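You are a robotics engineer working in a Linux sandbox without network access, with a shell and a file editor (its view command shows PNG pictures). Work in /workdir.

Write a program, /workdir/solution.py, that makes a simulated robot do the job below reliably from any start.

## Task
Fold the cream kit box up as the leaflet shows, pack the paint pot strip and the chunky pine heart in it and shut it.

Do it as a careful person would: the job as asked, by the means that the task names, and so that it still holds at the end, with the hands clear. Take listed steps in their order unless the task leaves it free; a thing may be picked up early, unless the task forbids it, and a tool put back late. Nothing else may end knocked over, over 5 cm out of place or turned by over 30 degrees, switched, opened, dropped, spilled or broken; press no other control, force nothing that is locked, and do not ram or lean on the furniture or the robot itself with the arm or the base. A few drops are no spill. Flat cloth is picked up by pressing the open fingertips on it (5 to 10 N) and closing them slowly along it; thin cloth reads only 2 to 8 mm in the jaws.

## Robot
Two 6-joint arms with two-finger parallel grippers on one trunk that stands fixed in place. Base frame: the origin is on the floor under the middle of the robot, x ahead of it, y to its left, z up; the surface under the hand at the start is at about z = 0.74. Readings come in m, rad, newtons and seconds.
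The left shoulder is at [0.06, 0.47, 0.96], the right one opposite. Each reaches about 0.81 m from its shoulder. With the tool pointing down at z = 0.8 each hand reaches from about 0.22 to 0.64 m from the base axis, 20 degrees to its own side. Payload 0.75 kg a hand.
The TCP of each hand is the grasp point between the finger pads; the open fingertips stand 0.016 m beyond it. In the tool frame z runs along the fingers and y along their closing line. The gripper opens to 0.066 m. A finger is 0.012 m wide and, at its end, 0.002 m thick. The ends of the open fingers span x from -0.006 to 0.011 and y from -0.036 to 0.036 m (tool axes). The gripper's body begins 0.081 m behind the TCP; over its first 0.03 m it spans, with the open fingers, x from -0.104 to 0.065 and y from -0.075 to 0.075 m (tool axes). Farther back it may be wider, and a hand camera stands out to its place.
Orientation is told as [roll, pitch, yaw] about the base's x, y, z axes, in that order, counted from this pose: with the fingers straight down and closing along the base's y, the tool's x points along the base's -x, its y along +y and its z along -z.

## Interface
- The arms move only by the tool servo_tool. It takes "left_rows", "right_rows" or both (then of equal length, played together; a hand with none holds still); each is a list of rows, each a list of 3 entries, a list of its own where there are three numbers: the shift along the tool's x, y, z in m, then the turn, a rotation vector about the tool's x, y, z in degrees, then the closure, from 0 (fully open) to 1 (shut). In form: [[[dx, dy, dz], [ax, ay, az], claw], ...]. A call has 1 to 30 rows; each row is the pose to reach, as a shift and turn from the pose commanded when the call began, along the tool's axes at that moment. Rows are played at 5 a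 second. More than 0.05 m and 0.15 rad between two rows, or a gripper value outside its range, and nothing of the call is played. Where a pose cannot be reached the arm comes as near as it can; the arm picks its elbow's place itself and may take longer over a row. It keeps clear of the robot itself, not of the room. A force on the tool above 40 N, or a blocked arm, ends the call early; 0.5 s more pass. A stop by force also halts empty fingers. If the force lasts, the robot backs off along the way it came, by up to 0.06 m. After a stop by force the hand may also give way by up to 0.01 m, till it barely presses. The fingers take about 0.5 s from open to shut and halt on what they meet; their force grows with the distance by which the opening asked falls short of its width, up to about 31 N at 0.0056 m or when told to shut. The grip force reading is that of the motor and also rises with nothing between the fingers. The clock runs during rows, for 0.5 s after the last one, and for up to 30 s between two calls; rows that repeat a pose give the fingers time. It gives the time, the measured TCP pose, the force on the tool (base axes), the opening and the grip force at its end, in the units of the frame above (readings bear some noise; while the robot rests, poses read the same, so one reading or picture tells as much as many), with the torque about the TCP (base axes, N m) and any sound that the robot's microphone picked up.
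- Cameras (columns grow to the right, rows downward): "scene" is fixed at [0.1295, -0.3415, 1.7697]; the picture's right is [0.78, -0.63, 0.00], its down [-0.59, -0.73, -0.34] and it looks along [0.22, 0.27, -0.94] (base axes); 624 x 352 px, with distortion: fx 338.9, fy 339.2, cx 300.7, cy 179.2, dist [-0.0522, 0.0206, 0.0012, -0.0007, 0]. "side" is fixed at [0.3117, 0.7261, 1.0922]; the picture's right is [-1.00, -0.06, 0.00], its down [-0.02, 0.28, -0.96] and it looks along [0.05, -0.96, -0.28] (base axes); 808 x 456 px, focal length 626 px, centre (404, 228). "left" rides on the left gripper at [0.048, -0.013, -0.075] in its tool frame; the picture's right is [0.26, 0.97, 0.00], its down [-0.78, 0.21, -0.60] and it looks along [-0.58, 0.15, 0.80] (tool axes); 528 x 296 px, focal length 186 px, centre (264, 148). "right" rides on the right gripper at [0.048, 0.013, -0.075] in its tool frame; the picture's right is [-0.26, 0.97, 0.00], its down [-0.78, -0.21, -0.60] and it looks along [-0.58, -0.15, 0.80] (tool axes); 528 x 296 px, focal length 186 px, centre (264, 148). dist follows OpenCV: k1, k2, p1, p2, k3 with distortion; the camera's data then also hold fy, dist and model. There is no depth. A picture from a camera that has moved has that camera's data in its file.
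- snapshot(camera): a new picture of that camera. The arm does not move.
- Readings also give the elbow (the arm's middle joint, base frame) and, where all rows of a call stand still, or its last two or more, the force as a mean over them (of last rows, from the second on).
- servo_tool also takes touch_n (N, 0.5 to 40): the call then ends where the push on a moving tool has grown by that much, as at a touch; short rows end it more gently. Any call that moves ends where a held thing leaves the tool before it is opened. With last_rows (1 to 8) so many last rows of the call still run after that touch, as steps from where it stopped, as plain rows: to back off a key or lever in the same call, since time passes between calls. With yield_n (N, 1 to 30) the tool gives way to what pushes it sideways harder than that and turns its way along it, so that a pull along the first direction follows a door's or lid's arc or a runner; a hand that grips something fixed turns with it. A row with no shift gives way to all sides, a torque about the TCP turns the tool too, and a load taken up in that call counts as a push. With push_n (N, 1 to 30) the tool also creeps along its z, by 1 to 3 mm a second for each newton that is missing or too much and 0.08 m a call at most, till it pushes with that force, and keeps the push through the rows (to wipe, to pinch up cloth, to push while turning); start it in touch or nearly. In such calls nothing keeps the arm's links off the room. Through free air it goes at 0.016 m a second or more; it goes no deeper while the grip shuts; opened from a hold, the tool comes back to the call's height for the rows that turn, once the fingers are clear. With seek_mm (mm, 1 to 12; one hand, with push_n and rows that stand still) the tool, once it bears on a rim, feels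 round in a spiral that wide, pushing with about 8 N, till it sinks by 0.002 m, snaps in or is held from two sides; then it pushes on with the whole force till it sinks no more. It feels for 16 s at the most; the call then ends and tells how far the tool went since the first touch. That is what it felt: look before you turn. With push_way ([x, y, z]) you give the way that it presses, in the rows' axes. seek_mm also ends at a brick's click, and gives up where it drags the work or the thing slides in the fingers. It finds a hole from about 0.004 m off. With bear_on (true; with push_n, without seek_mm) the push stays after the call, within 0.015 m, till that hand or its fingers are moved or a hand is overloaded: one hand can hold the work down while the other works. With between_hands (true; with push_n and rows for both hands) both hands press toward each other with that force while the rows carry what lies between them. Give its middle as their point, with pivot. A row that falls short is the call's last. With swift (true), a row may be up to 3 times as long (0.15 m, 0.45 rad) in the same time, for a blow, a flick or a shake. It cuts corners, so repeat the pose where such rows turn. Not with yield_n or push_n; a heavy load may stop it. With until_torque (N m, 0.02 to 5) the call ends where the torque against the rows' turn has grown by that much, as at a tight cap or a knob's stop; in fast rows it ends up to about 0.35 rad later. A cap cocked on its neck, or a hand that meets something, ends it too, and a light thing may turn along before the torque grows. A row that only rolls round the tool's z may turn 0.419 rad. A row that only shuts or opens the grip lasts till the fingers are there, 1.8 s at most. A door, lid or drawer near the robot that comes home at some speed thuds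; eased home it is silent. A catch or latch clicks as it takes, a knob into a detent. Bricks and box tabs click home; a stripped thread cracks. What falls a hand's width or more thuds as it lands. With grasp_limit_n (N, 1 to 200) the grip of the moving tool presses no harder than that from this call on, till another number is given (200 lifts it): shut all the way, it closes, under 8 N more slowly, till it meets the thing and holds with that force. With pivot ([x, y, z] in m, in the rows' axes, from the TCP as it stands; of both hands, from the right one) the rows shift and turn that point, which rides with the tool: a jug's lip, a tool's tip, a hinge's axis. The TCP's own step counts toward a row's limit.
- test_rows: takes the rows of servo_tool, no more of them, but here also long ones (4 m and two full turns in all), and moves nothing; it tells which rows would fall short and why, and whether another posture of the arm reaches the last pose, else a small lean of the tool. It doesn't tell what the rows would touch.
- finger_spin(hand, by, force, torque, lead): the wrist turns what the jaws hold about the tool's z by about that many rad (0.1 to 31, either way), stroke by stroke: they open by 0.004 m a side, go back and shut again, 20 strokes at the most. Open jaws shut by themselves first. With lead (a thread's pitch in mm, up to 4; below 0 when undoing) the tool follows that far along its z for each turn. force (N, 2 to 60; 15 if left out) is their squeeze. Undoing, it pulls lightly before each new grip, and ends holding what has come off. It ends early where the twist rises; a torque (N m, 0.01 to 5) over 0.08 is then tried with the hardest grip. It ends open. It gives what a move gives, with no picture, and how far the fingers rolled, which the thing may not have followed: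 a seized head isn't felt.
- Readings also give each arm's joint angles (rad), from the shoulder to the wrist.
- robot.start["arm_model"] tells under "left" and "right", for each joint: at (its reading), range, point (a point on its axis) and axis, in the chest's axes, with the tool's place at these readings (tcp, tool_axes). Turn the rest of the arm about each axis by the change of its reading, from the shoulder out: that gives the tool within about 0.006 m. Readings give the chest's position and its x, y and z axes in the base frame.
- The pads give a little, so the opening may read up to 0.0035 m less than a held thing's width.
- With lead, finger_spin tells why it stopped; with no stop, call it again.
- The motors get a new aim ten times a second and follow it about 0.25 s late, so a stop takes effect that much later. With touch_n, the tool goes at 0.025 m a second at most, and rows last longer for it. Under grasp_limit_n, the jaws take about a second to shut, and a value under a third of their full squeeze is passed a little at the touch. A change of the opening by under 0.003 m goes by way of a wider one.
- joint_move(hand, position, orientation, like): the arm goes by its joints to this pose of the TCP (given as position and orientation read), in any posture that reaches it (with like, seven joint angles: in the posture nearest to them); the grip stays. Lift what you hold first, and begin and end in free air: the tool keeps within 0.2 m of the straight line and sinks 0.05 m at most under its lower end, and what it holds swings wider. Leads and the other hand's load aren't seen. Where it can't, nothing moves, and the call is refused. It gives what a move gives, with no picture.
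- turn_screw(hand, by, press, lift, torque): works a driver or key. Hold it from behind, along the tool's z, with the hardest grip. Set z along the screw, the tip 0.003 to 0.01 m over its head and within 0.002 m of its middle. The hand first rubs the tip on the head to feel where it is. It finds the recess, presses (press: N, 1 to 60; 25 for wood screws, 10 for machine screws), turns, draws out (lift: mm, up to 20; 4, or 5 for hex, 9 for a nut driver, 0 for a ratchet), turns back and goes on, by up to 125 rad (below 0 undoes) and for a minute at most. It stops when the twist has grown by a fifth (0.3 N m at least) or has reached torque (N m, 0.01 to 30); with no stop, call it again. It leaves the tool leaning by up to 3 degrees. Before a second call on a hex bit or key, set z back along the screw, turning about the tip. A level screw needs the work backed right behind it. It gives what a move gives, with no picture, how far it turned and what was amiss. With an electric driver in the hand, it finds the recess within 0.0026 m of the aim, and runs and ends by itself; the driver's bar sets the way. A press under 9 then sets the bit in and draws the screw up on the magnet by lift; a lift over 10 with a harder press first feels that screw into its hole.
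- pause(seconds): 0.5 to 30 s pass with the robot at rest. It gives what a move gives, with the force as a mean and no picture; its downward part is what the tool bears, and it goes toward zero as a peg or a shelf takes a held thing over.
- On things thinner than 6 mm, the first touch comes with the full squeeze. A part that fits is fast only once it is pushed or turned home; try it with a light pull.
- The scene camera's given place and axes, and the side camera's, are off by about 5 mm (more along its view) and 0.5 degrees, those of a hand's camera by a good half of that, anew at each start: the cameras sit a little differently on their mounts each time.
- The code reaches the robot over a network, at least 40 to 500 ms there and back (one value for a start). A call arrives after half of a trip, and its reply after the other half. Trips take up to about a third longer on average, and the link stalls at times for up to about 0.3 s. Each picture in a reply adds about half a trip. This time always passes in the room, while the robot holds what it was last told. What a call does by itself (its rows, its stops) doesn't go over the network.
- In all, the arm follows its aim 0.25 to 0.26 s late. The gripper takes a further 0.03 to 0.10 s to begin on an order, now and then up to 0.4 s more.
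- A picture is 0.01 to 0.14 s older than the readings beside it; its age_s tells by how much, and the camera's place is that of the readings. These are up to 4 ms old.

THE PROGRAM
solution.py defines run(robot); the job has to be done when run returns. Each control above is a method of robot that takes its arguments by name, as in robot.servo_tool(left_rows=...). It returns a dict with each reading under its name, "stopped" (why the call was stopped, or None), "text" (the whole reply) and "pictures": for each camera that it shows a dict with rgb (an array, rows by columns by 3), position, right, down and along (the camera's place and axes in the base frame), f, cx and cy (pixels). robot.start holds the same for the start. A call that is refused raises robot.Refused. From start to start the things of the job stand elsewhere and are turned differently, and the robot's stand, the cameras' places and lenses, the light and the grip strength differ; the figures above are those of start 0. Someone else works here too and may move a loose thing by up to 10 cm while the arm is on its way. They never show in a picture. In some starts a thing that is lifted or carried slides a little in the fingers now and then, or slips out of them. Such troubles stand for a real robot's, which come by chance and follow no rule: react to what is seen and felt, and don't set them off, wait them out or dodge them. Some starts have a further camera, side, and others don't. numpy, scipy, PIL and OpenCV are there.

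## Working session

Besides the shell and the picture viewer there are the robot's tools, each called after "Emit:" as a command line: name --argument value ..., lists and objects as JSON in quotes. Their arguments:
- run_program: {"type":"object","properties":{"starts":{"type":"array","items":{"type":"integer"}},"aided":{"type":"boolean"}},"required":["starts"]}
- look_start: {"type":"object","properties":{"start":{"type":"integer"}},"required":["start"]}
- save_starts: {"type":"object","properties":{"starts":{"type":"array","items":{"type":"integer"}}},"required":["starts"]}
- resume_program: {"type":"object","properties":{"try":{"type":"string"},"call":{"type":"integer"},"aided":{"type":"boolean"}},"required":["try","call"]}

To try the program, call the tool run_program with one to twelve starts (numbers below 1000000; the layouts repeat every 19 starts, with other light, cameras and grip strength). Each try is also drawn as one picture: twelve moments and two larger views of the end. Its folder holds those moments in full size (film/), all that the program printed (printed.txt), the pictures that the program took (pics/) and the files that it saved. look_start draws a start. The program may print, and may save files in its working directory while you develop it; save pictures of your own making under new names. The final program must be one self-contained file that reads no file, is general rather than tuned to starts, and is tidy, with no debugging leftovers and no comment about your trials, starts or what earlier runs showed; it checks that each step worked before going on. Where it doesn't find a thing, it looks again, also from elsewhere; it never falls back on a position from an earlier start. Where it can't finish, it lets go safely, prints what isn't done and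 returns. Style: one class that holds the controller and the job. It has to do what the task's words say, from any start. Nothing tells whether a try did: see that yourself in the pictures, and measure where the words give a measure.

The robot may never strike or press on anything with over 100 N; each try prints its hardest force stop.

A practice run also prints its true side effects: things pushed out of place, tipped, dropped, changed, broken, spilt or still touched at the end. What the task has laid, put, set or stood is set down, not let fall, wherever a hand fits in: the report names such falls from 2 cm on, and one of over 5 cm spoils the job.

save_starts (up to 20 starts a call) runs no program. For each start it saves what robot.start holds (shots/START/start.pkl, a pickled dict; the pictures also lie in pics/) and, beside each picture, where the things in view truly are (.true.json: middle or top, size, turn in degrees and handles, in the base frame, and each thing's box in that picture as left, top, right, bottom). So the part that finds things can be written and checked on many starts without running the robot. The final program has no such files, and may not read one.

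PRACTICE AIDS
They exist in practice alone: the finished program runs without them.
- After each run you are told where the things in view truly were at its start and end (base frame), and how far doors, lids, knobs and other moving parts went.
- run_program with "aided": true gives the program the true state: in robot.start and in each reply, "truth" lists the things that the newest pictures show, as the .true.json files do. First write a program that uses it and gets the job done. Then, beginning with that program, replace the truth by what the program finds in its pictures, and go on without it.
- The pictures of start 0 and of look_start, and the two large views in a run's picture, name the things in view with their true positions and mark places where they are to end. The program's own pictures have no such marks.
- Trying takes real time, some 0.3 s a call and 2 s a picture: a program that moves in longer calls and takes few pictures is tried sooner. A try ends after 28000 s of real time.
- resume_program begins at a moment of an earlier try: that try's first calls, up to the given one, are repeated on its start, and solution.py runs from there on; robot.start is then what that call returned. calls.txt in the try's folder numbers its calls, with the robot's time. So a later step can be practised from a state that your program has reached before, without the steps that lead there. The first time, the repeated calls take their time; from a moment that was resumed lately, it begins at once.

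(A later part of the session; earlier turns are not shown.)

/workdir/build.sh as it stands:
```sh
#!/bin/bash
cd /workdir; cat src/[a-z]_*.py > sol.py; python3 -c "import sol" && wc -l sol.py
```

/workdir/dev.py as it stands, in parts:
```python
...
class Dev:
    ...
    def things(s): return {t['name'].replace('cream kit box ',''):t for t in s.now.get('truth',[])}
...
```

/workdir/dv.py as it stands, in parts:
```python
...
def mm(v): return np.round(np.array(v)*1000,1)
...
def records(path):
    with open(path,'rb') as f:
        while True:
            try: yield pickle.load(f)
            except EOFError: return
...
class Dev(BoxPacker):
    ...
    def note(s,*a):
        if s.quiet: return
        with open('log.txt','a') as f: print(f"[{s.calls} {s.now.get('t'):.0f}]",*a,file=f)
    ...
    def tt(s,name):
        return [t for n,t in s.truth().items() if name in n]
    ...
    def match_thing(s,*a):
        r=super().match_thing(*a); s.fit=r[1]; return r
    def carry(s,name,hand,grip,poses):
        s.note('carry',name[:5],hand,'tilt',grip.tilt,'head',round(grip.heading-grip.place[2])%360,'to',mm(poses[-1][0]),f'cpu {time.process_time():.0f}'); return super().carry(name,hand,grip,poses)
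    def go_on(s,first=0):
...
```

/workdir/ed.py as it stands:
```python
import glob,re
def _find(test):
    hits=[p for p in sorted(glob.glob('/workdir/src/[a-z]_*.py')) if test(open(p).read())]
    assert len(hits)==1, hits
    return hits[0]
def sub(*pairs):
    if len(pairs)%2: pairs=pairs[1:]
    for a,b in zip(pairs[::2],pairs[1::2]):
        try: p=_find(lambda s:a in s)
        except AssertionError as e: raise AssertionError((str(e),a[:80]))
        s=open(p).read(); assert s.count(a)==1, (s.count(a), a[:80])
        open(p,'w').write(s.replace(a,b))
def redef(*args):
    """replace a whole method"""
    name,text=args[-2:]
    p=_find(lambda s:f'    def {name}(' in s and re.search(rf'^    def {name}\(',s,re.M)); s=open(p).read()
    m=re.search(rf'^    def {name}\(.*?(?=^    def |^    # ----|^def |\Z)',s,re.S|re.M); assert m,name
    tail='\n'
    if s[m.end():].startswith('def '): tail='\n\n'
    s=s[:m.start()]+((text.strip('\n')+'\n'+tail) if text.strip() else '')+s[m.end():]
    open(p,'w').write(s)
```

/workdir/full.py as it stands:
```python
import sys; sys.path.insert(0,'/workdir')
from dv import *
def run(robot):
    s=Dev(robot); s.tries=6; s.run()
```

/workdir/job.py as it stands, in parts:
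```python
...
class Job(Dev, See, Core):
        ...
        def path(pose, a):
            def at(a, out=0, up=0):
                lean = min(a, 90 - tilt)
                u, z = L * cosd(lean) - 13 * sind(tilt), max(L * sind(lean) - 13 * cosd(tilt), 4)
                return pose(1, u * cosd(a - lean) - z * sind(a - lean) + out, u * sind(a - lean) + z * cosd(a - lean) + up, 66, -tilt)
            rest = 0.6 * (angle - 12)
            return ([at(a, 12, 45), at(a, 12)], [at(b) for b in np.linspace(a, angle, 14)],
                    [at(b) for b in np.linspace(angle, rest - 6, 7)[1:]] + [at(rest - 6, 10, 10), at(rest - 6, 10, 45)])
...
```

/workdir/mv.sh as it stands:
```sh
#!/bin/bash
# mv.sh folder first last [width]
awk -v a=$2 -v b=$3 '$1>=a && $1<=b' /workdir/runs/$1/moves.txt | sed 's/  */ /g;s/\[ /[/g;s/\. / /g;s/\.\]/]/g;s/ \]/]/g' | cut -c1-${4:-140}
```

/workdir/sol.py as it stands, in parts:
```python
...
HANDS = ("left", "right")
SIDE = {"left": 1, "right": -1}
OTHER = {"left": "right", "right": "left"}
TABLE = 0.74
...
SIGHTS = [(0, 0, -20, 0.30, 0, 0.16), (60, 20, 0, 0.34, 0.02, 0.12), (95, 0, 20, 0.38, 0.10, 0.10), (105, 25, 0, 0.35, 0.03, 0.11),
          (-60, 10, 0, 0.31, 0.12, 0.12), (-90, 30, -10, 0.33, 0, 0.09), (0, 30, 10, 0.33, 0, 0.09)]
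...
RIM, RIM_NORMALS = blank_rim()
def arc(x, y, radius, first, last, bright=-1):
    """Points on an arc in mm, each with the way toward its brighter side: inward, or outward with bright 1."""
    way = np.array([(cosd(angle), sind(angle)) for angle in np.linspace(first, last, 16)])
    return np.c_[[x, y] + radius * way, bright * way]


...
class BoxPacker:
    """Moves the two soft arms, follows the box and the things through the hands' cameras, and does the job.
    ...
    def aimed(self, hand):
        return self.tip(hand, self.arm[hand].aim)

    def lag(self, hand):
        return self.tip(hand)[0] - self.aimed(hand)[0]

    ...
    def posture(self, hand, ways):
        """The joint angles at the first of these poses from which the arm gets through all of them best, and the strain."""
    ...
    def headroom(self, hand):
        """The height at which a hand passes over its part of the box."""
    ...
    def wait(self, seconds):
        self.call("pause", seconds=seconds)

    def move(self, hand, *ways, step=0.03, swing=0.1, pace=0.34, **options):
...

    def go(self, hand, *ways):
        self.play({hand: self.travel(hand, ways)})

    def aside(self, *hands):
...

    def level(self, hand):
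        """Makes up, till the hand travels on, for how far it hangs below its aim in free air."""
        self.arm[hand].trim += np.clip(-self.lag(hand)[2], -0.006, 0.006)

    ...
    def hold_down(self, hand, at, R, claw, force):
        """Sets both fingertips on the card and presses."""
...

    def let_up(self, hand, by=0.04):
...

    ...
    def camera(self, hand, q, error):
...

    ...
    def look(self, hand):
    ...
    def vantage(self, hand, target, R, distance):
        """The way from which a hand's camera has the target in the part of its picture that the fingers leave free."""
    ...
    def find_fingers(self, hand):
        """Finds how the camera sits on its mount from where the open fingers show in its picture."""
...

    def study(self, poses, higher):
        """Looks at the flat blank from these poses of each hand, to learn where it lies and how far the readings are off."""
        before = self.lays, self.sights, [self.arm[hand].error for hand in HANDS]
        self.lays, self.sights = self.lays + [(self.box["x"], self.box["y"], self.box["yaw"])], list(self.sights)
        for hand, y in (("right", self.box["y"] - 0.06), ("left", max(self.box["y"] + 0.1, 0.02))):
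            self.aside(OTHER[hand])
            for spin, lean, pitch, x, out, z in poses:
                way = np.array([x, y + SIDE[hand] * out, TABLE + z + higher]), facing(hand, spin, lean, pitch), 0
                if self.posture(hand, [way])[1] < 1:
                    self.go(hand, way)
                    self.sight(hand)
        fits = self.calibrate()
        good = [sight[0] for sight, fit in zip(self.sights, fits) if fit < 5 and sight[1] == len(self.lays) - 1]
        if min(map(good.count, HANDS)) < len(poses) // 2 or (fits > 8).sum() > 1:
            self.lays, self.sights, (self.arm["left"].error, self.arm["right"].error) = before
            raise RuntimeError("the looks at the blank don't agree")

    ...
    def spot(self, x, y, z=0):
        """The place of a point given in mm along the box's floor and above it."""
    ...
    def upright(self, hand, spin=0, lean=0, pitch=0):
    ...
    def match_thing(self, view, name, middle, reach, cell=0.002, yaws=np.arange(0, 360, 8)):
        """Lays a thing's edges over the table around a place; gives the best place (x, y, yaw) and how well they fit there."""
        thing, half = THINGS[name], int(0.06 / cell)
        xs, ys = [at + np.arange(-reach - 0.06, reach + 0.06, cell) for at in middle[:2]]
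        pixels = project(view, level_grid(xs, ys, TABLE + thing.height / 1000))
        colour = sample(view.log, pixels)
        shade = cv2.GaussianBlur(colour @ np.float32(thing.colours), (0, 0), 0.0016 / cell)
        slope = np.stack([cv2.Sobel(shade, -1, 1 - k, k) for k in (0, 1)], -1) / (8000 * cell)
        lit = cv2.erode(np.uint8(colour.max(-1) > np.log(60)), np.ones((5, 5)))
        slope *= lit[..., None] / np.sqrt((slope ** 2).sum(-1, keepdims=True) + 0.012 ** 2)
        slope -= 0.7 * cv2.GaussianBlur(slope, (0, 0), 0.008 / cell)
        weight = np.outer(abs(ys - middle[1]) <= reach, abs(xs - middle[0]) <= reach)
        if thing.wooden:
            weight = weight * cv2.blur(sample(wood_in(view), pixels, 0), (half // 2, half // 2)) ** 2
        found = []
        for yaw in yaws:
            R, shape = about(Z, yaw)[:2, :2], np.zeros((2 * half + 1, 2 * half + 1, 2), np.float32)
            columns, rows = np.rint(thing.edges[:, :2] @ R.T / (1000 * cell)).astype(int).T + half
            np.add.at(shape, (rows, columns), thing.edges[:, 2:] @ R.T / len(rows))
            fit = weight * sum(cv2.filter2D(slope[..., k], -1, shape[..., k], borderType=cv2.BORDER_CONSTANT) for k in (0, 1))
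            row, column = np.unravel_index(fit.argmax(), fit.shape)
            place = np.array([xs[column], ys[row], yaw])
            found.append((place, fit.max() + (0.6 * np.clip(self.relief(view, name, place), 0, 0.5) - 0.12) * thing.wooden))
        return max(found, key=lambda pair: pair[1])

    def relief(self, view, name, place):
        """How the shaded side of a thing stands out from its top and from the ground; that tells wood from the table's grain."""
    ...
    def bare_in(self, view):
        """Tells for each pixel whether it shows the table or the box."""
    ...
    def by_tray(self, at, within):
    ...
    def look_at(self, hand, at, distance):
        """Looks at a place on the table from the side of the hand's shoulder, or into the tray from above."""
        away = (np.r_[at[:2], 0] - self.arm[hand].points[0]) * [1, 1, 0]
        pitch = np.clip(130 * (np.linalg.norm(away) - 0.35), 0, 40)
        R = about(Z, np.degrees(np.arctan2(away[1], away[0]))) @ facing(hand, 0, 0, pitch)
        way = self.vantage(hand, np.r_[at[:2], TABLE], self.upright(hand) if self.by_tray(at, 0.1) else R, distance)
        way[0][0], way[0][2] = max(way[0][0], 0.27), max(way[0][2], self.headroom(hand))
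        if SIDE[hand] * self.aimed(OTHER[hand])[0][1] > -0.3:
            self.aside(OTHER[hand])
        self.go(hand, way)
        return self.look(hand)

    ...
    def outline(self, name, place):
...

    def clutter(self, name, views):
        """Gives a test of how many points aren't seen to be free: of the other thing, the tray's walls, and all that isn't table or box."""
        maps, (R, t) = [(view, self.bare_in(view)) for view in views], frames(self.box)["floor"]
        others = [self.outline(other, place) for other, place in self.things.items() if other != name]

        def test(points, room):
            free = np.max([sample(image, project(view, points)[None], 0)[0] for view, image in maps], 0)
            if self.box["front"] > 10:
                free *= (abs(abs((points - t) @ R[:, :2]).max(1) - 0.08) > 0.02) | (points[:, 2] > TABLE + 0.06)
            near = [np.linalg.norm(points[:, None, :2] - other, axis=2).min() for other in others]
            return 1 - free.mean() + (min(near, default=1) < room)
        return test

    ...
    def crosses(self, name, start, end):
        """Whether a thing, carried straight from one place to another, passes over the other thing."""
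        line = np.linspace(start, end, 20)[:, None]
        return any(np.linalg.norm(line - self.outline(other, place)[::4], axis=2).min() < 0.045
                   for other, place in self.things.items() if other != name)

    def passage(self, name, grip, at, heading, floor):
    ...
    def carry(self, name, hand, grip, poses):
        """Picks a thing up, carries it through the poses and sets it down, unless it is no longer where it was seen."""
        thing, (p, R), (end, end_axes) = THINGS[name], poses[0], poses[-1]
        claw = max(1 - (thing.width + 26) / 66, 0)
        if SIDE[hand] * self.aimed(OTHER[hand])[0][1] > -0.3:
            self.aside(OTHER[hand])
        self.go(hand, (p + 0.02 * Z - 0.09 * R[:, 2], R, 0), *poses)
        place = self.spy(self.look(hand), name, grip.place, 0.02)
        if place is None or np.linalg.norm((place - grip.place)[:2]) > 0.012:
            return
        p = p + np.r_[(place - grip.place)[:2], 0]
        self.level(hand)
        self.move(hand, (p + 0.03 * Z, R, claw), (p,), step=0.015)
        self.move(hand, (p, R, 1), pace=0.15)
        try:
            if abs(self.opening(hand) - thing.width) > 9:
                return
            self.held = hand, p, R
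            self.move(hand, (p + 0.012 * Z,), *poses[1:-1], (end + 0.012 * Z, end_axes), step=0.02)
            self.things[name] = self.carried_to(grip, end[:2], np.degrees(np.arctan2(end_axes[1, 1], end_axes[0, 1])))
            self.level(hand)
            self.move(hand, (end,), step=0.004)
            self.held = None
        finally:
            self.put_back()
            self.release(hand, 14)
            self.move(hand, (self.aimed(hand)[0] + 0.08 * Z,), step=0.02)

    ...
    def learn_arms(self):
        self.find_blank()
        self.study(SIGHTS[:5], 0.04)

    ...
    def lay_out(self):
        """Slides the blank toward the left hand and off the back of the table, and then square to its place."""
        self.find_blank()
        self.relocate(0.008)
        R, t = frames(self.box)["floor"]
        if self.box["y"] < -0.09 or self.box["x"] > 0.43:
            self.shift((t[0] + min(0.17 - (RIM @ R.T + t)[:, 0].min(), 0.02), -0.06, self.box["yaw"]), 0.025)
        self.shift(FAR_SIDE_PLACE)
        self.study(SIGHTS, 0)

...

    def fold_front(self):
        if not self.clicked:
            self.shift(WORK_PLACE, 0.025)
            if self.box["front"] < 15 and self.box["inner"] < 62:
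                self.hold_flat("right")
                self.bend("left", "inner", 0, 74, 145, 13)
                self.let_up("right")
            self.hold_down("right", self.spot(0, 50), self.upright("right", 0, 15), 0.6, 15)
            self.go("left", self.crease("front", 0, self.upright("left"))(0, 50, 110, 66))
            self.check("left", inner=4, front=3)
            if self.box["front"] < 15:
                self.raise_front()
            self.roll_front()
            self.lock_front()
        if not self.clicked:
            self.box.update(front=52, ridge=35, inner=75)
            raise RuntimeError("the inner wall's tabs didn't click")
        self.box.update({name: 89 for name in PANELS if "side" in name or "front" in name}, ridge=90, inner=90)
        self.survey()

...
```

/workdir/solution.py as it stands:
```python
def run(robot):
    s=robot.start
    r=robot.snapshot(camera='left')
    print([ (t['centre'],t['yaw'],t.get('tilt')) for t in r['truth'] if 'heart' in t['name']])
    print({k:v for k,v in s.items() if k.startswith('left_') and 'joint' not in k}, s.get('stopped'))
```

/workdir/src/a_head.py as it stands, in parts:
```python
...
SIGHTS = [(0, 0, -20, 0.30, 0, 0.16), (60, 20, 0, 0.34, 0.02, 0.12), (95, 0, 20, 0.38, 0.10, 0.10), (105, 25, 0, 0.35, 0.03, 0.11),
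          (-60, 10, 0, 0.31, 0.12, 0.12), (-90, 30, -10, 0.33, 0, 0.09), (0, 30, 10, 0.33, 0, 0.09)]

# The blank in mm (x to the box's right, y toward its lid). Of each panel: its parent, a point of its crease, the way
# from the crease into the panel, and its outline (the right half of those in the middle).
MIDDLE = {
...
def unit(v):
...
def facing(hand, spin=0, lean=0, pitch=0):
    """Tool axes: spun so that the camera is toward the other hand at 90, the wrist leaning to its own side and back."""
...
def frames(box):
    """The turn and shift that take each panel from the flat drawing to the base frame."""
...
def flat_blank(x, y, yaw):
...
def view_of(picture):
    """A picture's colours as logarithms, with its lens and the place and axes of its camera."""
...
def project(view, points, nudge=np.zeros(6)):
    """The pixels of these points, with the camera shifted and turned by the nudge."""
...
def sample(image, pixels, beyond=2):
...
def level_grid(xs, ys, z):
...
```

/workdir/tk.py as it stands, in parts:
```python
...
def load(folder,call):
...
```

Emit:
resume_program --try "096_start125" --call 62 --aided true

```text
start 125: the program ran to its end; ended at 108 s after 1 calls; force stops 0; side effects: kit heart is still touched; picture: runs/098_start125/film.png
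truly, at the start (base frame, m): cream kit box middle [0.401, -0.31, 0.741], turned -149.0 degrees; paint pot strip middle [0.445, 0.194, 0.752], turned 11.0 degrees; cream kit box inside top [0.402, -0.311, 0.742], turned -149.0 degrees; chunky pine heart middle [0.421, 0.01, 0.75], turned -87.0 degrees; cream kit box right side middle [0.313, -0.362, 0.741], turned to -0.0 degrees (shut 90.0, open 0.0); cream kit box front wall middle [0.346, -0.218, 0.741], turned to -0.0 degrees (shut 90.0, open 0.0); cream kit box right front ear middle [0.258, -0.271, 0.741], turned to -0.0 degrees (shut 90.0, open 0.0); cream kit box wall top middle [0.331, -0.193, 0.741], turned to -0.0 degrees (shut 90.0, open 0.0); cream kit box back wall middle [0.456, -0.402, 0.741], turned to -0.0 degrees (shut 90.0, open 0.0); cream kit box left side middle [0.489, -0.257, 0.741], turned to -0.0 degrees (shut 90.0, open 0.0); cream kit box inner wall middle [0.316, -0.168, 0.741], turned to -0.0 degrees (shut 90.0, open 0.0); cream kit box right back ear middle [0.368, -0.454, 0.741], turned to 0.0 degrees (shut 90.0, open 0.0); cream kit box left front ear middle [0.434, -0.165, 0.741], turned to -0.0 degrees (shut 90.0, open 0.0); cream kit box left back ear middle [0.543, -0.349, 0.741], turned to 0.0 degrees (shut 90.0, open 0.0); cream kit box lid middle [0.508, -0.49, 0.741], turned to 0.0 degrees (shut 90.0, open 0.0); cream kit box right lid wing middle [0.431, -0.54, 0.741], turned to 0.0 degrees (shut 90.0, open 0.0)
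truly, at the end (base frame, m): cream kit box middle [0.401, -0.31, 0.741], turned -149.0 degrees; paint pot strip middle [0.289, 0.319, 0.752], turned -91.0 degrees; cream kit box inside top [0.402, -0.311, 0.742], turned -149.0 degrees; chunky pine heart middle [0.423, 0.059, 0.76], turned -80.0 degrees; cream kit box left front ear middle [0.434, -0.165, 0.741], turned to -0.0 degrees (shut 90.0, open 0.0); cream kit box inner wall middle [0.316, -0.168, 0.741], turned to -0.0 degrees (shut 90.0, open 0.0); cream kit box wall top middle [0.331, -0.193, 0.741], turned to -0.0 degrees (shut 90.0, open 0.0); cream kit box front wall middle [0.346, -0.218, 0.741], turned to -0.0 degrees (shut 90.0, open 0.0); cream kit box right side middle [0.313, -0.362, 0.741], turned to -0.0 degrees (shut 90.0, open 0.0); cream kit box right back ear middle [0.368, -0.454, 0.741], turned to 0.0 degrees (shut 90.0, open 0.0); cream kit box left side middle [0.489, -0.257, 0.741], turned to -0.0 degrees (shut 90.0, open 0.0); cream kit box right front ear middle [0.258, -0.271, 0.741], turned to -0.0 degrees (shut 90.0, open 0.0); blue sock middle [0.649, 0.195, 0.744], its own corners (two of the hem, then the upper outer ends) [[0.508, 0.232, 0.745], [0.641, 0.129, 0.745], [0.801, 0.202, 0.746], [0.774, 0.252, 0.747]], the middle of its top edge [0.621, 0.2, 0.741], 100% lying open; cream kit box back wall middle [0.456, -0.402, 0.741], turned to -0.0 degrees (shut 90.0, open 0.0); cream kit box right lid wing middle [0.431, -0.54, 0.741], turned to 0.0 degrees (shut 90.0, open 0.0); cream kit box lid middle [0.508, -0.49, 0.741], turned to 0.0 degrees (shut 90.0, open 0.0)
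truly, parts that move: cream kit box right side turns from 90 (shut) to 0 (open) degrees: -0 at the start, -0 to -0 on the way, -0 at the end; cream kit box front wall turns from 90 (shut) to 0 (open) degrees: -0 at the start, -0 to -0 on the way, -0 at the end; cream kit box right front ear turns from 90 (shut) to 0 (open) degrees: -0 at the start, -0 to -0 on the way, -0 at the end; cream kit box wall top turns from 90 (shut) to 0 (open) degrees: -0 at the start, -0 to -0 on the way, -0 at the end; cream kit box back wall turns from 90 (shut) to 0 (open) degrees: -0 at the start, -0 to -0 on the way, -0 at the end; cream kit box left side turns from 90 (shut) to 0 (open) degrees: -0 at the start, -0 to -0 on the way, -0 at the end; cream kit box inner wall turns from 90 (shut) to 0 (open) degrees: -0 at the start, -0 to -0 on the way, -0 at the end; cream kit box right back ear turns from 90 (shut) to 0 (open) degrees: 0 at the start, 0 to 0 on the way, 0 at the end
[([0.422, 0.059, 0.759], -80.0, 19)]
{'left_position': [0.4297, 0.0085, 0.7756], 'left_orientation': [-0.016, -0.052, -0.822], 'left_wrist_force': [2.6, -1.8, 9.6], 'left_moment': [0.32, -0.07, -0.03], 'left_opening': 0.066, 'left_grip_force': 0.0, 'left_elbow': [0.2436, 0.2425, 1.0531]} None
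```

Emit:
resume_program --try "096_start125" --call 63 --aided true

```text
start 125: the program ran to its end; ended at 111 s after 1 calls; force stops 0; side effects: kit heart is still touched; picture: runs/099_start125/film.png
truly, at the start (base frame, m): cream kit box middle [0.401, -0.31, 0.741], turned -149.0 degrees; paint pot strip middle [0.445, 0.194, 0.752], turned 11.0 degrees; cream kit box inside top [0.402, -0.311, 0.742], turned -149.0 degrees; chunky pine heart middle [0.421, 0.01, 0.75], turned -87.0 degrees; cream kit box right side middle [0.313, -0.362, 0.741], turned to -0.0 degrees (shut 90.0, open 0.0); cream kit box front wall middle [0.346, -0.218, 0.741], turned to -0.0 degrees (shut 90.0, open 0.0); cream kit box right front ear middle [0.258, -0.271, 0.741], turned to -0.0 degrees (shut 90.0, open 0.0); cream kit box wall top middle [0.331, -0.193, 0.741], turned to -0.0 degrees (shut 90.0, open 0.0); cream kit box back wall middle [0.456, -0.402, 0.741], turned to -0.0 degrees (shut 90.0, open 0.0); cream kit box left side middle [0.489, -0.257, 0.741], turned to -0.0 degrees (shut 90.0, open 0.0); cream kit box inner wall middle [0.316, -0.168, 0.741], turned to -0.0 degrees (shut 90.0, open 0.0); cream kit box right back ear middle [0.368, -0.454, 0.741], turned to 0.0 degrees (shut 90.0, open 0.0); cream kit box left front ear middle [0.434, -0.165, 0.741], turned to -0.0 degrees (shut 90.0, open 0.0); cream kit box left back ear middle [0.543, -0.349, 0.741], turned to 0.0 degrees (shut 90.0, open 0.0); cream kit box lid middle [0.508, -0.49, 0.741], turned to 0.0 degrees (shut 90.0, open 0.0); cream kit box right lid wing middle [0.431, -0.54, 0.741], turned to 0.0 degrees (shut 90.0, open 0.0)
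truly, at the end (base frame, m): cream kit box middle [0.401, -0.31, 0.741], turned -149.0 degrees; paint pot strip middle [0.289, 0.319, 0.752], turned -91.0 degrees; cream kit box inside top [0.402, -0.311, 0.742], turned -149.0 degrees; chunky pine heart middle [0.418, 0.046, 0.773], turned -124.0 degrees; cream kit box left front ear middle [0.434, -0.165, 0.741], turned to -0.0 degrees (shut 90.0, open 0.0); cream kit box inner wall middle [0.316, -0.168, 0.741], turned to -0.0 degrees (shut 90.0, open 0.0); cream kit box wall top middle [0.331, -0.193, 0.741], turned to -0.0 degrees (shut 90.0, open 0.0); cream kit box front wall middle [0.346, -0.218, 0.741], turned to -0.0 degrees (shut 90.0, open 0.0); cream kit box right side middle [0.313, -0.362, 0.741], turned to -0.0 degrees (shut 90.0, open 0.0); cream kit box right back ear middle [0.368, -0.454, 0.741], turned to 0.0 degrees (shut 90.0, open 0.0); cream kit box left side middle [0.489, -0.257, 0.741], turned to -0.0 degrees (shut 90.0, open 0.0); cream kit box right front ear middle [0.258, -0.271, 0.741], turned to -0.0 degrees (shut 90.0, open 0.0); blue sock middle [0.649, 0.195, 0.744], its own corners (two of the hem, then the upper outer ends) [[0.508, 0.232, 0.745], [0.641, 0.129, 0.745], [0.801, 0.202, 0.746], [0.774, 0.252, 0.747]], the middle of its top edge [0.621, 0.2, 0.741], 100% lying open; cream kit box back wall middle [0.456, -0.402, 0.741], turned to -0.0 degrees (shut 90.0, open 0.0); cream kit box right lid wing middle [0.431, -0.54, 0.741], turned to 0.0 degrees (shut 90.0, open 0.0); cream kit box lid middle [0.508, -0.49, 0.741], turned to 0.0 degrees (shut 90.0, open 0.0)
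truly, parts that move: cream kit box right side turns from 90 (shut) to 0 (open) degrees: -0 at the start, -0 to -0 on the way, -0 at the end; cream kit box front wall turns from 90 (shut) to 0 (open) degrees: -0 at the start, -0 to -0 on the way, -0 at the end; cream kit box right front ear turns from 90 (shut) to 0 (open) degrees: -0 at the start, -0 to -0 on the way, -0 at the end; cream kit box wall top turns from 90 (shut) to 0 (open) degrees: -0 at the start, -0 to -0 on the way, -0 at the end; cream kit box back wall turns from 90 (shut) to 0 (open) degrees: -0 at the start, -0 to -0 on the way, -0 at the end; cream kit box left side turns from 90 (shut) to 0 (open) degrees: -0 at the start, -0 to -0 on the way, -0 at the end; cream kit box inner wall turns from 90 (shut) to 0 (open) degrees: -0 at the start, -0 to -0 on the way, -0 at the end; cream kit box right back ear turns from 90 (shut) to 0 (open) degrees: 0 at the start, 0 to 0 on the way, 0 at the end
[([0.418, 0.046, 0.773], -124.0, 78)]
{'left_position': [0.422, 0.0129, 0.7595], 'left_orientation': [-0.01, -0.017, -0.817], 'left_wrist_force': [-5.5, 6.8, 1.5], 'left_mean force': [0.32, 1.37, 5.47], 'left_moment': [-0.1, -0.06, -0.01], 'left_opening': 0.0, 'left_grip_force': 23.4, 'left_elbow': [0.2431, 0.2436, 1.05]} None
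```

```bash
cd /workdir && ls shots | tr '\n' ' '; cat > t9.py <<'E'
from dv import *
import json, types
def mk(n):
    st=pickle.load(open(f'shots/{n}/start.pkl','rb'))
    s=BoxPacker(types.SimpleNamespace(start=st))
    for h in HANDS: s.find_fingers(h)
    t=None
    for f in glob.glob(f'shots/{n}/**/*.true.json',recursive=True):
        d=json.load(open(f))
        for x in (d if isinstance(d,list) else d.get('things',d.get('objects',[]))):
            if x['name']=='cream kit box': t=x
    s.box=flat_blank(*t['centre'][:2],t['yaw']%360)
    return s
if __name__=='__main__':
    S=[mk(n) for n in range(19)]
    cands=SIGHTS+[(-60,10,0,0.31,0.0,0.12),(-100,0,15,0.38,0,0.12),(-45,25,10,0.36,0,0.12),(-110,20,0,0.33,0,0.14),(-75,0,-15,0.3,0,0.14),(-30,35,-10,0.3,0,0.12),(0,40,-10,0.3,0,0.12),(30,45,0,0.3,0,0.12),(90,55,0,0.32,0,0.12)]
    print([round(s.box['y'],2) for s in S])
    for c in cands:
        spin,lean,pitch,x,out,z=c; row=[]
        for s in S:
            y=max(s.box['y']+0.1,0.02)
            way=np.array([x,y+out,TABLE+z+0.04]),facing('left',spin,lean,pitch),0
            q,strain=s.posture('left',[way])
            v=view_of(s.robot.start['pictures']['left']); v.at,v.axes=s.camera('left',q,s.arm['left'].error)
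            R,t=frames(s.box)['floor']; px=project(v,RIM@R.T+t)
            free=np.float32(cv2.GaussianBlur(v.log.mean(2),(0,0),3)>np.log(75))
            row.append(int(sample(free,px[None],0).sum()) if strain<1 else -1)
        print(c,row,np.round(np.degrees(q)))
E
python3 t9.py
```

```text
0 1 10 11 12 13 14 15 16 17 18 2 3 4 5 6 7 8 9 [-0.24, -0.17, -0.1, -0.23, -0.19, -0.07, -0.3, -0.06, -0.16, -0.03, -0.01, -0.31, -0.23, -0.17, -0.21, -0.24, -0.13, -0.33, -0.17]
(0, 0, -20, 0.3, 0, 0.16) [126, 167, 160, 81, 137, 225, 47, 225, 187, 141, 223, 58, 95, 84, 143, 34, 132, 69, 143] [ 55.  44.  45.  17. 103.  57.]
(60, 20, 0, 0.34, 0.02, 0.12) [71, 88, 124, 59, 96, 119, 33, 135, 85, 120, 132, 0, 69, 84, 81, 23, 113, 0, 102] [ 51.  23.  88.  15.  54. 104.]
(95, 0, 20, 0.38, 0.1, 0.1) [0, 0, 69, 0, 0, 66, 0, 78, 0, 68, 71, 0, 0, 17, 0, 0, 46, 0, 0] [ 55.  20.  97. -21.  53. 161.]
(105, 25, 0, 0.35, 0.03, 0.11) [0, 42, 135, 78, 85, 103, 0, 112, 79, 114, 122, 0, 66, 124, 78, 90, 135, 0, 97] [ 48.  22.  94.  23.  47. 140.]
(-60, 10, 0, 0.31, 0.12, 0.12) [248, 234, 246, 143, 206, 191, 216, 297, 222, 246, 252, 230, 161, 242, 199, 225, 240, 197, 210] [ 50.  11. 104.   8.  57. -14.]
(-90, 30, -10, 0.33, 0, 0.09) [311, 321, 238, 249, 303, 185, 316, 205, 328, 226, 215, 279, 267, 293, 334, 331, 243, 357, 323] [ 49.  28.  90.  35.  50. -59.]
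(0, 30, 10, 0.33, 0, 0.09) [181, 211, 172, 123, 174, 180, 163, 232, 196, 158, 166, 160, 158, 172, 183, 146, 159, 171, 176] [ 55.  21. 101.  20.  29.  37.]
(-60, 10, 0, 0.31, 0.0, 0.12) [232, 192, 219, 222, 228, 238, 233, 323, 206, 211, 238, 257, 226, 228, 240, 255, 216, 212, 238] [59. 29. 77.  6. 66. -3.]
(-100, 0, 15, 0.38, 0, 0.12) [312, 341, 244, 224, 295, 254, 364, 265, 316, 217, 278, 340, 259, 306, 304, 266, 268, 352, 304] [ 60.  37.  63. -14.  73. -37.]
(-45, 25, 10, 0.36, 0, 0.12) [287, 281, 193, 178, 235, 244, 268, 244, 256, 160, 221, 266, 235, 167, 221, 131, 164, 234, 203] [53. 23. 90. 11. 42. -0.]
(-110, 20, 0, 0.33, 0, 0.14) [329, 313, 258, 332, 342, 208, 322, 226, 283, 250, 234, 251, 344, 275, 327, 329, 289, 277, 316] [ 55.  24.  82.  13.  58. -61.]
(-75, 0, -15, 0.3, 0, 0.14) [294, 279, 285, 226, 284, 320, 345, 308, 317, 272, 324, 350, 247, 313, 312, 288, 266, 364, 320] [ 57.  41.  52.  13.  95. -18.]
(-30, 35, -10, 0.3, 0, 0.12) [314, 308, 305, 267, 300, 268, 291, 301, 280, 209, 292, 265, 314, 242, 316, 208, 213, 287, 304] [50. 21. 98. 41. 46. -2.]
(0, 40, -10, 0.3, 0, 0.12) [246, 267, 240, 193, 238, 284, 250, 290, 262, 212, 297, 239, 213, 185, 286, 181, 198, 209, 235] [ 49.  20. 102.  51.  43.  19.]
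(30, 45, 0, 0.3, 0, 0.12) [164, 212, 201, 146, 188, 239, 152, 283, 207, 196, 259, 185, 157, 190, 198, 156, 185, 164, 196] [ 51.  16. 110.  62.  31.  32.]
(90, 55, 0, 0.32, 0, 0.12) [153, 149, 241, 205, 195, 211, 131, 212, 171, 236, 215, 129, 193, 191, 168, 170, 235, 121, 199] [ 46.  19. 114.  88.  35.  64.]
```

```bash
cd /workdir && cat >> dv.py <<'E'
def pic(path):
    import json; from PIL import Image
    d=json.load(open(path[:-4]+'.json')); d['rgb']=np.array(Image.open(path).convert('RGB')); return view_of(d)
E
cat runs/096_start125/pics/087_left.json | tr -d ' \n' | cut -c1-400; echo; cat > t8.py <<'E'
from dv import *
s=Dev.__new__(Dev); s.quiet=True; s.box=flat_blank(0.401,-0.31,211); s.things={}
P='runs/096_start125/pics/'
for f in ('085_scene','111_scene','117_scene'):
    print(f,s.match_thing(pic(P+f+'.png'),'pine heart',(0.5,0.12),0.3))
for f,m in (('082_left',(0.42,0.01)),('087_left',(0.29,0.3)),('113_left',(0.29,0.3)),('115_left',(0.29,0.3)),('119_left',(0.29,0.3)),('121_left',(0.29,0.3)),('089_left',(0.34,0.15)),('092_left',(0.5,0.2))):
    v=pic(P+f+'.png')
    rough=s.match_thing(v,'pine heart',m,0.12)[0]
    place,fit=s.match_thing(v,'pine heart',rough,0.006,0.001,rough[2]+np.arange(-12,13,2))
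    around=np.c_[place[:2]+arc(0,0,0.05,0,337.5)[:,:2],np.full(16,TABLE)]
    print(f,np.round(place,3),round(fit,2),round(s.relief(v,'pine heart',place),2),sample(s.bare_in(v),project(v,around)[None],0).mean())
E
python3 t8.py
```

```text
{"position":[0.2388,0.3907,0.9454],"right":[0.1436,0.9896,-0.012],"down":[0.7827,-0.1061,0.6132],"along":[0.6055,-0.0976,-0.7898],"f":186.5,"cx":264.0,"cy":148.0,"age_s":0.032}

085_scene (array([  0.3  ,   0.368, 176.   ]), np.float32(0.41458917))
111_scene (array([  0.282,   0.376, 128.   ]), np.float32(0.4202424))
117_scene (array([  0.282,   0.376, 128.   ]), np.float32(0.42225292))
082_left [ 0.477  0.06  46.   ] 0.32 0.1 1.0
087_left [  0.299   0.371 198.   ] 0.53 0.37 0.625
113_left [ 0.307  0.361 50.   ] 0.58 0.37 0.7402344
115_left [0.303 0.347 2.   ] 0.47 0.52 0.9744873
119_left [ 0.306  0.363 60.   ] 0.65 0.46 0.7421875
121_left [  0.322   0.368 226.   ] 0.33 0.15 0.625
089_left [  0.444   0.046 308.   ] 0.29 0.11 1.0
092_left [  0.513   0.257 330.   ] 0.38 0.1 0.625
```

```bash
cd /workdir && cat > t8.py <<'E'
from dv import *
for f in sorted(glob.glob('runs/09[0-5]_*')):
    if not os.path.exists(f+'/states.pkl'): continue
    last={}
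    for d in records(f+'/states.pkl'):
        for t in d['now'].get('truth',[]):
            n=t['name']
            if n in('cream kit box','paint pot strip','chunky pine heart'):
                c=np.array(t['centre'])
                if n in last and np.linalg.norm(c-last[n][0])>0.02:
                    mid=[(np.array(d['now'][h+'_position']),np.array(last[n][2][h+'_position'])) for h in HANDS]
                    near=min(max(np.linalg.norm((a-c)[:2]),np.linalg.norm((b-last[n][0])[:2])) for a,b in mid)
                    if near>(0.13 if 'box' in n else 0.05): print(f[5:],last[n][1],d.get('calls'),n[-5:],mm(last[n][0]),mm(c),t.get('tilt'),'tcp before',mm(min((b-last[n][0] for a,b in mid),key=np.linalg.norm)),'after',mm(min((a-last[n][0] for a,b in mid),key=np.linalg.norm)))
                last[n]=c,d.get('calls'),d['now']
E
timeout 500 python3 t8.py | cut -c1-200 | head -40
```

```text
093_start41 561 562 strip [284. 321. 752.] [275. 255. 752.] 0 tcp before [-14.    1.7 121.4] after [-0.7  3.9  7.7]
093_start54 558 559 heart [285. 317. 750.] [252. 386. 750.] 0 tcp before [  6.    4.  121.2] after [ 4.   1.2 14.1]
093_start54 634 636 strip [371. -40. 754.] [364.  -9. 754.] 0 tcp before [-58.8  12.7  39.3] after [-60.   78.   72.9]
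093_start54 634 636 heart [361.   3. 760.] [355.  47. 752.] 0 tcp before [-48.8 -30.3  33.3] after [-50.   35.   66.9]
095_start113 560 561 strip [356. 310. 752.] [370. 393. 752.] 0 tcp before [ -4.5  -4.2 119.4] after [-3.2 -2.3 11.1]
095_start134 57 58 heart [452.  81. 750.] [391.  95. 750.] 0 tcp before [ -5.1   5.7 119.7] after [-7.6  7.2  9.6]
```

```bash
cd /workdir && cat > /tmp/e.py <<'E'
from ed import *
sub('''          (-60, 10, 0, 0.31, 0.12, 0.12), (-90, 30, -10, 0.33, 0, 0.09), (0, 30, 10, 0.33, 0, 0.09)]
''','''          (-60, 10, 0, 0.31, 0.12, 0.12), (-90, 30, -10, 0.33, 0, 0.09), (0, 30, 10, 0.33, 0, 0.09)]
SIGHTS_ACROSS = [(30, 45, 0, 0.3, 0, 0.12), (0, 40, -10, 0.3, 0, 0.12), (-75, 0, -15, 0.3, 0, 0.14), (-90, 30, -10, 0.33, 0, 0.09),
                 (-100, 0, 15, 0.38, 0, 0.12)]
''',
'''    def study(self, poses, higher):''','''    def study(self, higher, **poses):''',
'''for spin, lean, pitch, x, out, z in poses:''','''for spin, lean, pitch, x, out, z in poses[hand]:''',
'''if min(map(good.count, HANDS)) < len(poses) // 2 or''','''if any(good.count(hand) < len(poses[hand]) // 2 for hand in HANDS) or''',
'''self.study(SIGHTS[:5], 0.04)''','''self.study(0.04, left=SIGHTS_ACROSS, right=SIGHTS[:5])''',
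'''self.study(SIGHTS, 0)''','''self.study(0, left=SIGHTS, right=SIGHTS)''',
'''        if thing.wooden:
            weight = weight * cv2.blur(''','''        for other in self.others(name):
            weight &= np.linalg.norm(level_grid(xs, ys, 0)[..., None, :2] - other[::4], axis=-1).min(-1) > 0.015
        if thing.wooden:
            weight = weight * cv2.blur(''',
'''    def clutter(self, name, views):''','''    def others(self, name):
        return [self.outline(other, place) for other, place in self.things.items() if other != name]

    def clutter(self, name, views):''',
'''        others = [self.outline(other, place) for other, place in self.things.items() if other != name]

''','''        others = self.others(name)

''',
'''        return any(np.linalg.norm(line - self.outline(other, place)[::4], axis=2).min() < 0.045
                   for other, place in self.things.items() if other != name)
''','''        return any(np.linalg.norm(line - other[::4], axis=2).min() < 0.045 for other in self.others(name))
''',
'''        way = self.vantage(hand, np.r_[at[:2], TABLE], self.upright(hand) if self.by_tray(at, 0.1) else R, distance)
        way[0][0], way[0][2] = max(way[0][0], 0.27), max(way[0][2], self.headroom(hand))
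        if SIDE[hand] * self.aimed(OTHER[hand])[0][1] > -0.3:
            self.aside(OTHER[hand])
        self.go(hand, way)
''','''        p, R, _ = self.vantage(hand, np.r_[at[:2], TABLE], self.upright(hand) if self.by_tray(at, 0.1) else R, distance)
        p[0], p[2] = max(p[0], 0.27), max(p[2], self.headroom(hand))
        ways = [(p - back * unit(away), R, 0) for back in np.arange(0, 0.2, 0.04)]
        self.make_room(hand)
        self.go(hand, min(ways, key=lambda way: max(self.posture(hand, [way])[1], 5)))
''',
'''        if SIDE[hand] * self.aimed(OTHER[hand])[0][1] > -0.3:
            self.aside(OTHER[hand])
        self.go(hand, (p + 0.02''','''        self.make_room(hand)
        self.go(hand, (p + 0.02''',
'''    def level(self, hand):''','''    def make_room(self, hand):
        if SIDE[hand] * self.aimed(OTHER[hand])[0][1] > -0.3:
            self.aside(OTHER[hand])

    def level(self, hand):''',
'''        self.move(hand, (p + 0.03 * Z, R, claw), (p,), step=0.015)
''','''        self.move(hand, (p + 0.03 * Z, R, claw), step=0.015)
        if self.match_thing(self.look(hand), name, place, 0.008, 0.002, place[2:])[1] < 0.3:
            return
        self.move(hand, (p,), step=0.015)
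        if self.lag(hand)[2] > 0.008:
            return
''',
'''unless it is no longer where it was seen."""''','''unless it isn't seen and felt between the fingers."""''')
E
PYTHONPATH=. python3 /tmp/e.py; ./build.sh; python3 - <<'E'
import re
s=open('/workdir/dv.py').read()
s=s.replace('''        r=super().match_thing(*a); s.fit=r[1]; return r''','''        r=super().match_thing(*a); s.fit=r[1]
        if len(a)>5 and len(a[5])==1: s.note('close',a[1][:5],f'{r[1]:.2f}',np.round(r[0]*[1000,1000,1]),[mm(t['centre']) for t in s.tt(a[1])])
        return r''')
open('/workdir/dv.py','w').write(s)
E
cat fl.sh; grep -n -E "TROUBLE|FAILED" runs/095_start134/log.txt runs/095_start113/log.txt runs/095_start112/log.txt | cut -c1-260
```

```text
1582 sol.py
#!/bin/bash
# fl.sh folder a b 'hide' 'grep'
./mv.sh $1 $2 $3 260 | sed -E "s/ (${4:-zz})=-?[0-9]+//g; s/\.[0-9]( |\])/\1/g; s/:[0-9]+//; s/_front//" | grep -E "${5:-.}"
runs/095_start134/log.txt:113:[619 1160] TROUBLE the arm was stopped: stopped in row 6 (right hand): the force on the tool passed its limit fold_lid>raise_lid>take_flap:1369
runs/095_start134/log.txt:114:[619 1160] FAILED the arm was stopped: stopped in row 6 (right hand): the force on the tool passed @ ['take_flap:1369', 'move:446', 'play:89', 'play:424'] Rs=91 Ls=91 Rf=90 Lf=90 Rb=90 Lb=91 front=90 ridge=94 inner=85 flap=15 box=
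runs/095_start113/log.txt:83:[472 880] TROUBLE the arm was stopped: stopped in row 2 (right hand): the force on the tool passed its limit fold_front>lock_front>release:959
runs/095_start113/log.txt:84:[472 880] FAILED the arm was stopped: stopped in row 2 (right hand): the force on the tool passed @ ['release:959', 'move:446', 'play:89', 'play:424'] Rs=90 Ls=89 Rf=90 Lf=90 Rb=90 Lb=92 front=90 ridge=90 inner=89 Rw=1 box=365,-25,
runs/095_start112/log.txt:86:[492 1041] TROUBLE the arm fell short of a pose attempt>fold_front>lock_front:1300
runs/095_start112/log.txt:87:[492 1041] FAILED the arm fell short of a pose @ ['lock_front:1300', 'move:446', 'play:89', 'play:428'] Rs=89 Ls=89 Rf=90 Lf=90 Rb=89 Lb=92 front=90 ridge=84 inner=96 back=-2 box=348,-26,179 tilt=2
```

```bash
cd /workdir && ./fl.sh 095_start134 612 632 '[RL][sfb]|front|ridge|inner' | cut -c1-170; ./fl.sh 095_start113 463 476 '[RL][sfb]' | cut -c1-170;  ./fl.sh 095_start112 484 496 '[RL][sfb]' | cut -c1-170
```

```text
612 pinch r [0 300 17] lag [0 -0 -1] F [2 3 4] op 44 0 | flap=15 box=347,-22,177
613 let_go r [2 305 30] lag [2 0 -0] F [-4 -2 -3] op 54 0 | flap=15 box=347,-22,177
614 let_go r [-0 326 102] lag [-0 -0 0] F [0 0 -4] op 64 0 | flap=15 box=347,-22,177
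616 let_go r [1 225 131] lag [1 -0 -0] F [3 3 0] op 64 0 | flap=15 box=347,-22,177
618 take_flap r [-1 328 45] lag [-1 0 -1] F [-0 0 3] op 51 0 | flap=15 box=347,-22,177
619 take_flap r [-1 316 24] lag [0 0 0] F [-1 -0 -0] op 51 0 | flap=15 box=347,-22,177
620 withdraw l [4 -29 77] lag [0 -0 -2] F [-2 4 -3] op 60 0 | flap=15 box=346,-21,177
621 withdraw l [5 -30 76] lag [1 -2 -3] F [-3 3 -2] op 65 0 | flap=15 box=346,-21,177
622 withdraw r [-0 350 87] lag [0 1 -0] F [-1 -1 -4] op 52 0 | flap=15 box=346,-21,177
623 withdraw r [0 350 88] lag [1 1 0] F [-1 -1 -4] op 66 0 | flap=15 box=346,-21,177
626 survey l [43 -125 154] lag [0 -1 -0] F [-3 3 -3] op 65 0 | flap=15 box=346,-21,177
626 survey r [36 166 154] lag [1 -0 0] F [-0 -0 -2] op 66 0 | flap=15 box=346,-21,177
629 survey l [42 -125 153] lag [0 -0 -1] F [-4 3 -1] op 65 0 | flap=15 box=346,-21,177
629 survey r [35 168 153] lag [-0 1 -1] F [-4 -3 -2] op 66 0 | flap=15 box=346,-21,177
632 hold_down l [0 -9 32] lag [0 -1 -1] F [-2 1 2] op 60 0 | box=346,-21,177
463 let_up r [1 52 76] lag [-0 -0 0] F [-0 0 -3] op 26 0 | front=90 ridge=48 inner=126 back=1 box=362,-22,179 tilt=1
465 lock r [62 -35 94] lag [0 -0 -2] F [2 4 0] op 46 0 | front=90 ridge=57 inner=123 back=-1 box=364,-25,179 tilt=1
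467 lock r [61 -76 72] lag [-0 1 -1] F [1 4 2] op 0 20 | front=90 ridge=57 inner=122 back=-1 box=364,-25,179 tilt=1
468 lock r [62 -77 60] lag [0 0 -1] F [-0 -1 3] op 0 19 | front=90 ridge=57 inner=122 back=-1 box=364,-25,179 tilt=1
469 lock r [62 -78 58] lag [0 -0 3] F [0 1 19] op 0 21 | front=90 ridge=58 inner=121 back=-2 lid=-1 box=365,-26,179 tilt=3
470 lock r [62 -78 57] lag [0 -0 2] F [1 3 30] op 0 20 | front=90 ridge=65 inner=115 back=-2 lid=-1 box=365,-25,179 tilt=3
472 release l [-44 -77 27] lag [0 0 0] F [1 0 1] op 12 0 | front=90 ridge=90 inner=89 Rw=1 box=365,-25,179
473 release l [-45 -76 27] lag [-1 0 0] F [-3 3 0] op 28 0 | front=90 ridge=90 inner=89 Rw=1 box=365,-25,179
474 withdraw l [-52 -78 100] lag [0 -0 -5] F [1 1 -3] op 28 0 | front=90 ridge=90 inner=89 Rw=1 box=365,-25,179
475 withdraw l [-53 -77 103] lag [-0 0 -2] F [-6 7 -1] op 66 0 | front=90 ridge=90 inner=89 Rw=1 box=365,-25,179
476 release r [57 -77 58] lag [-0 -0 0] F [0 -0 3] op 15 0 | front=90 ridge=90 inner=89 Rw=1 box=364,-26,179
484 let_up r [3 51 73] lag [1 -0 -1] F [0 -1 -3] op 26 0 | front=90 ridge=53 inner=124 Lw=1 box=347,-24,180
486 lock r [63 -36 96] lag [1 -1 -0] F [1 4 -0] op 45 0 | front=90 ridge=57 inner=122 back=-1 box=348,-25,179
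488 lock r [60 -76 71] lag [-1 2 -2] F [1 2 1] op 0 21 | front=90 ridge=57 inner=122 back=-1 box=348,-25,179 tilt=1
489 lock r [61 -77 60] lag [-0 1 -1] F [-0 -1 2] op 0 21 | front=90 ridge=57 inner=122 back=-1 box=348,-25,179 tilt=1
490 lock r [62 -79 58] lag [0 -1 3] F [0 3 23] op 0 20 | front=90 ridge=58 inner=121 back=-2 box=348,-26,179 tilt=3
492 lock r [61 -78 56] lag [-0 0 -0] F [0 2 4] op 0 21 | front=90 ridge=84 inner=96 back=-2 box=348,-26,179 tilt=2
493 release l [-43 -74 25] lag [-1 4 3] F [-3 3 -1] op 23 0 | front=90 ridge=83 inner=96 box=348,-25,179
494 withdraw l [-51 -79 98] lag [0 -0 -3] F [-1 1 -2] op 23 0 | front=90 ridge=83 inner=96 box=348,-25,179
495 withdraw l [-52 -80 99] lag [-0 -1 -1] F [-5 4 -2] op 65 0 | front=90 ridge=83 inner=96 box=348,-25,179
496 release r [60 -79 59] lag [-2 -0 2] F [-0 -1 3] op 15 0 | front=90 ridge=83 inner=96 box=347,-25,179 tilt=1
```

```bash
cd /workdir && cat > /tmp/e.py <<'E'
from ed import *
sub('''    def fold_front(self):
        if not self.clicked:
            self.shift''','''    def fold_front(self):
        if self.clicked:
            self.hold_down("left", self.spot(0, -78, 54), self.upright("left", 90), 0.2, 18)
            self.wait(3)
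            self.let_up("left")
        else:
            self.shift''')
E
PYTHONPATH=. python3 /tmp/e.py; ./build.sh; cp full.py solution.py
```

```text
1586 sol.py
```

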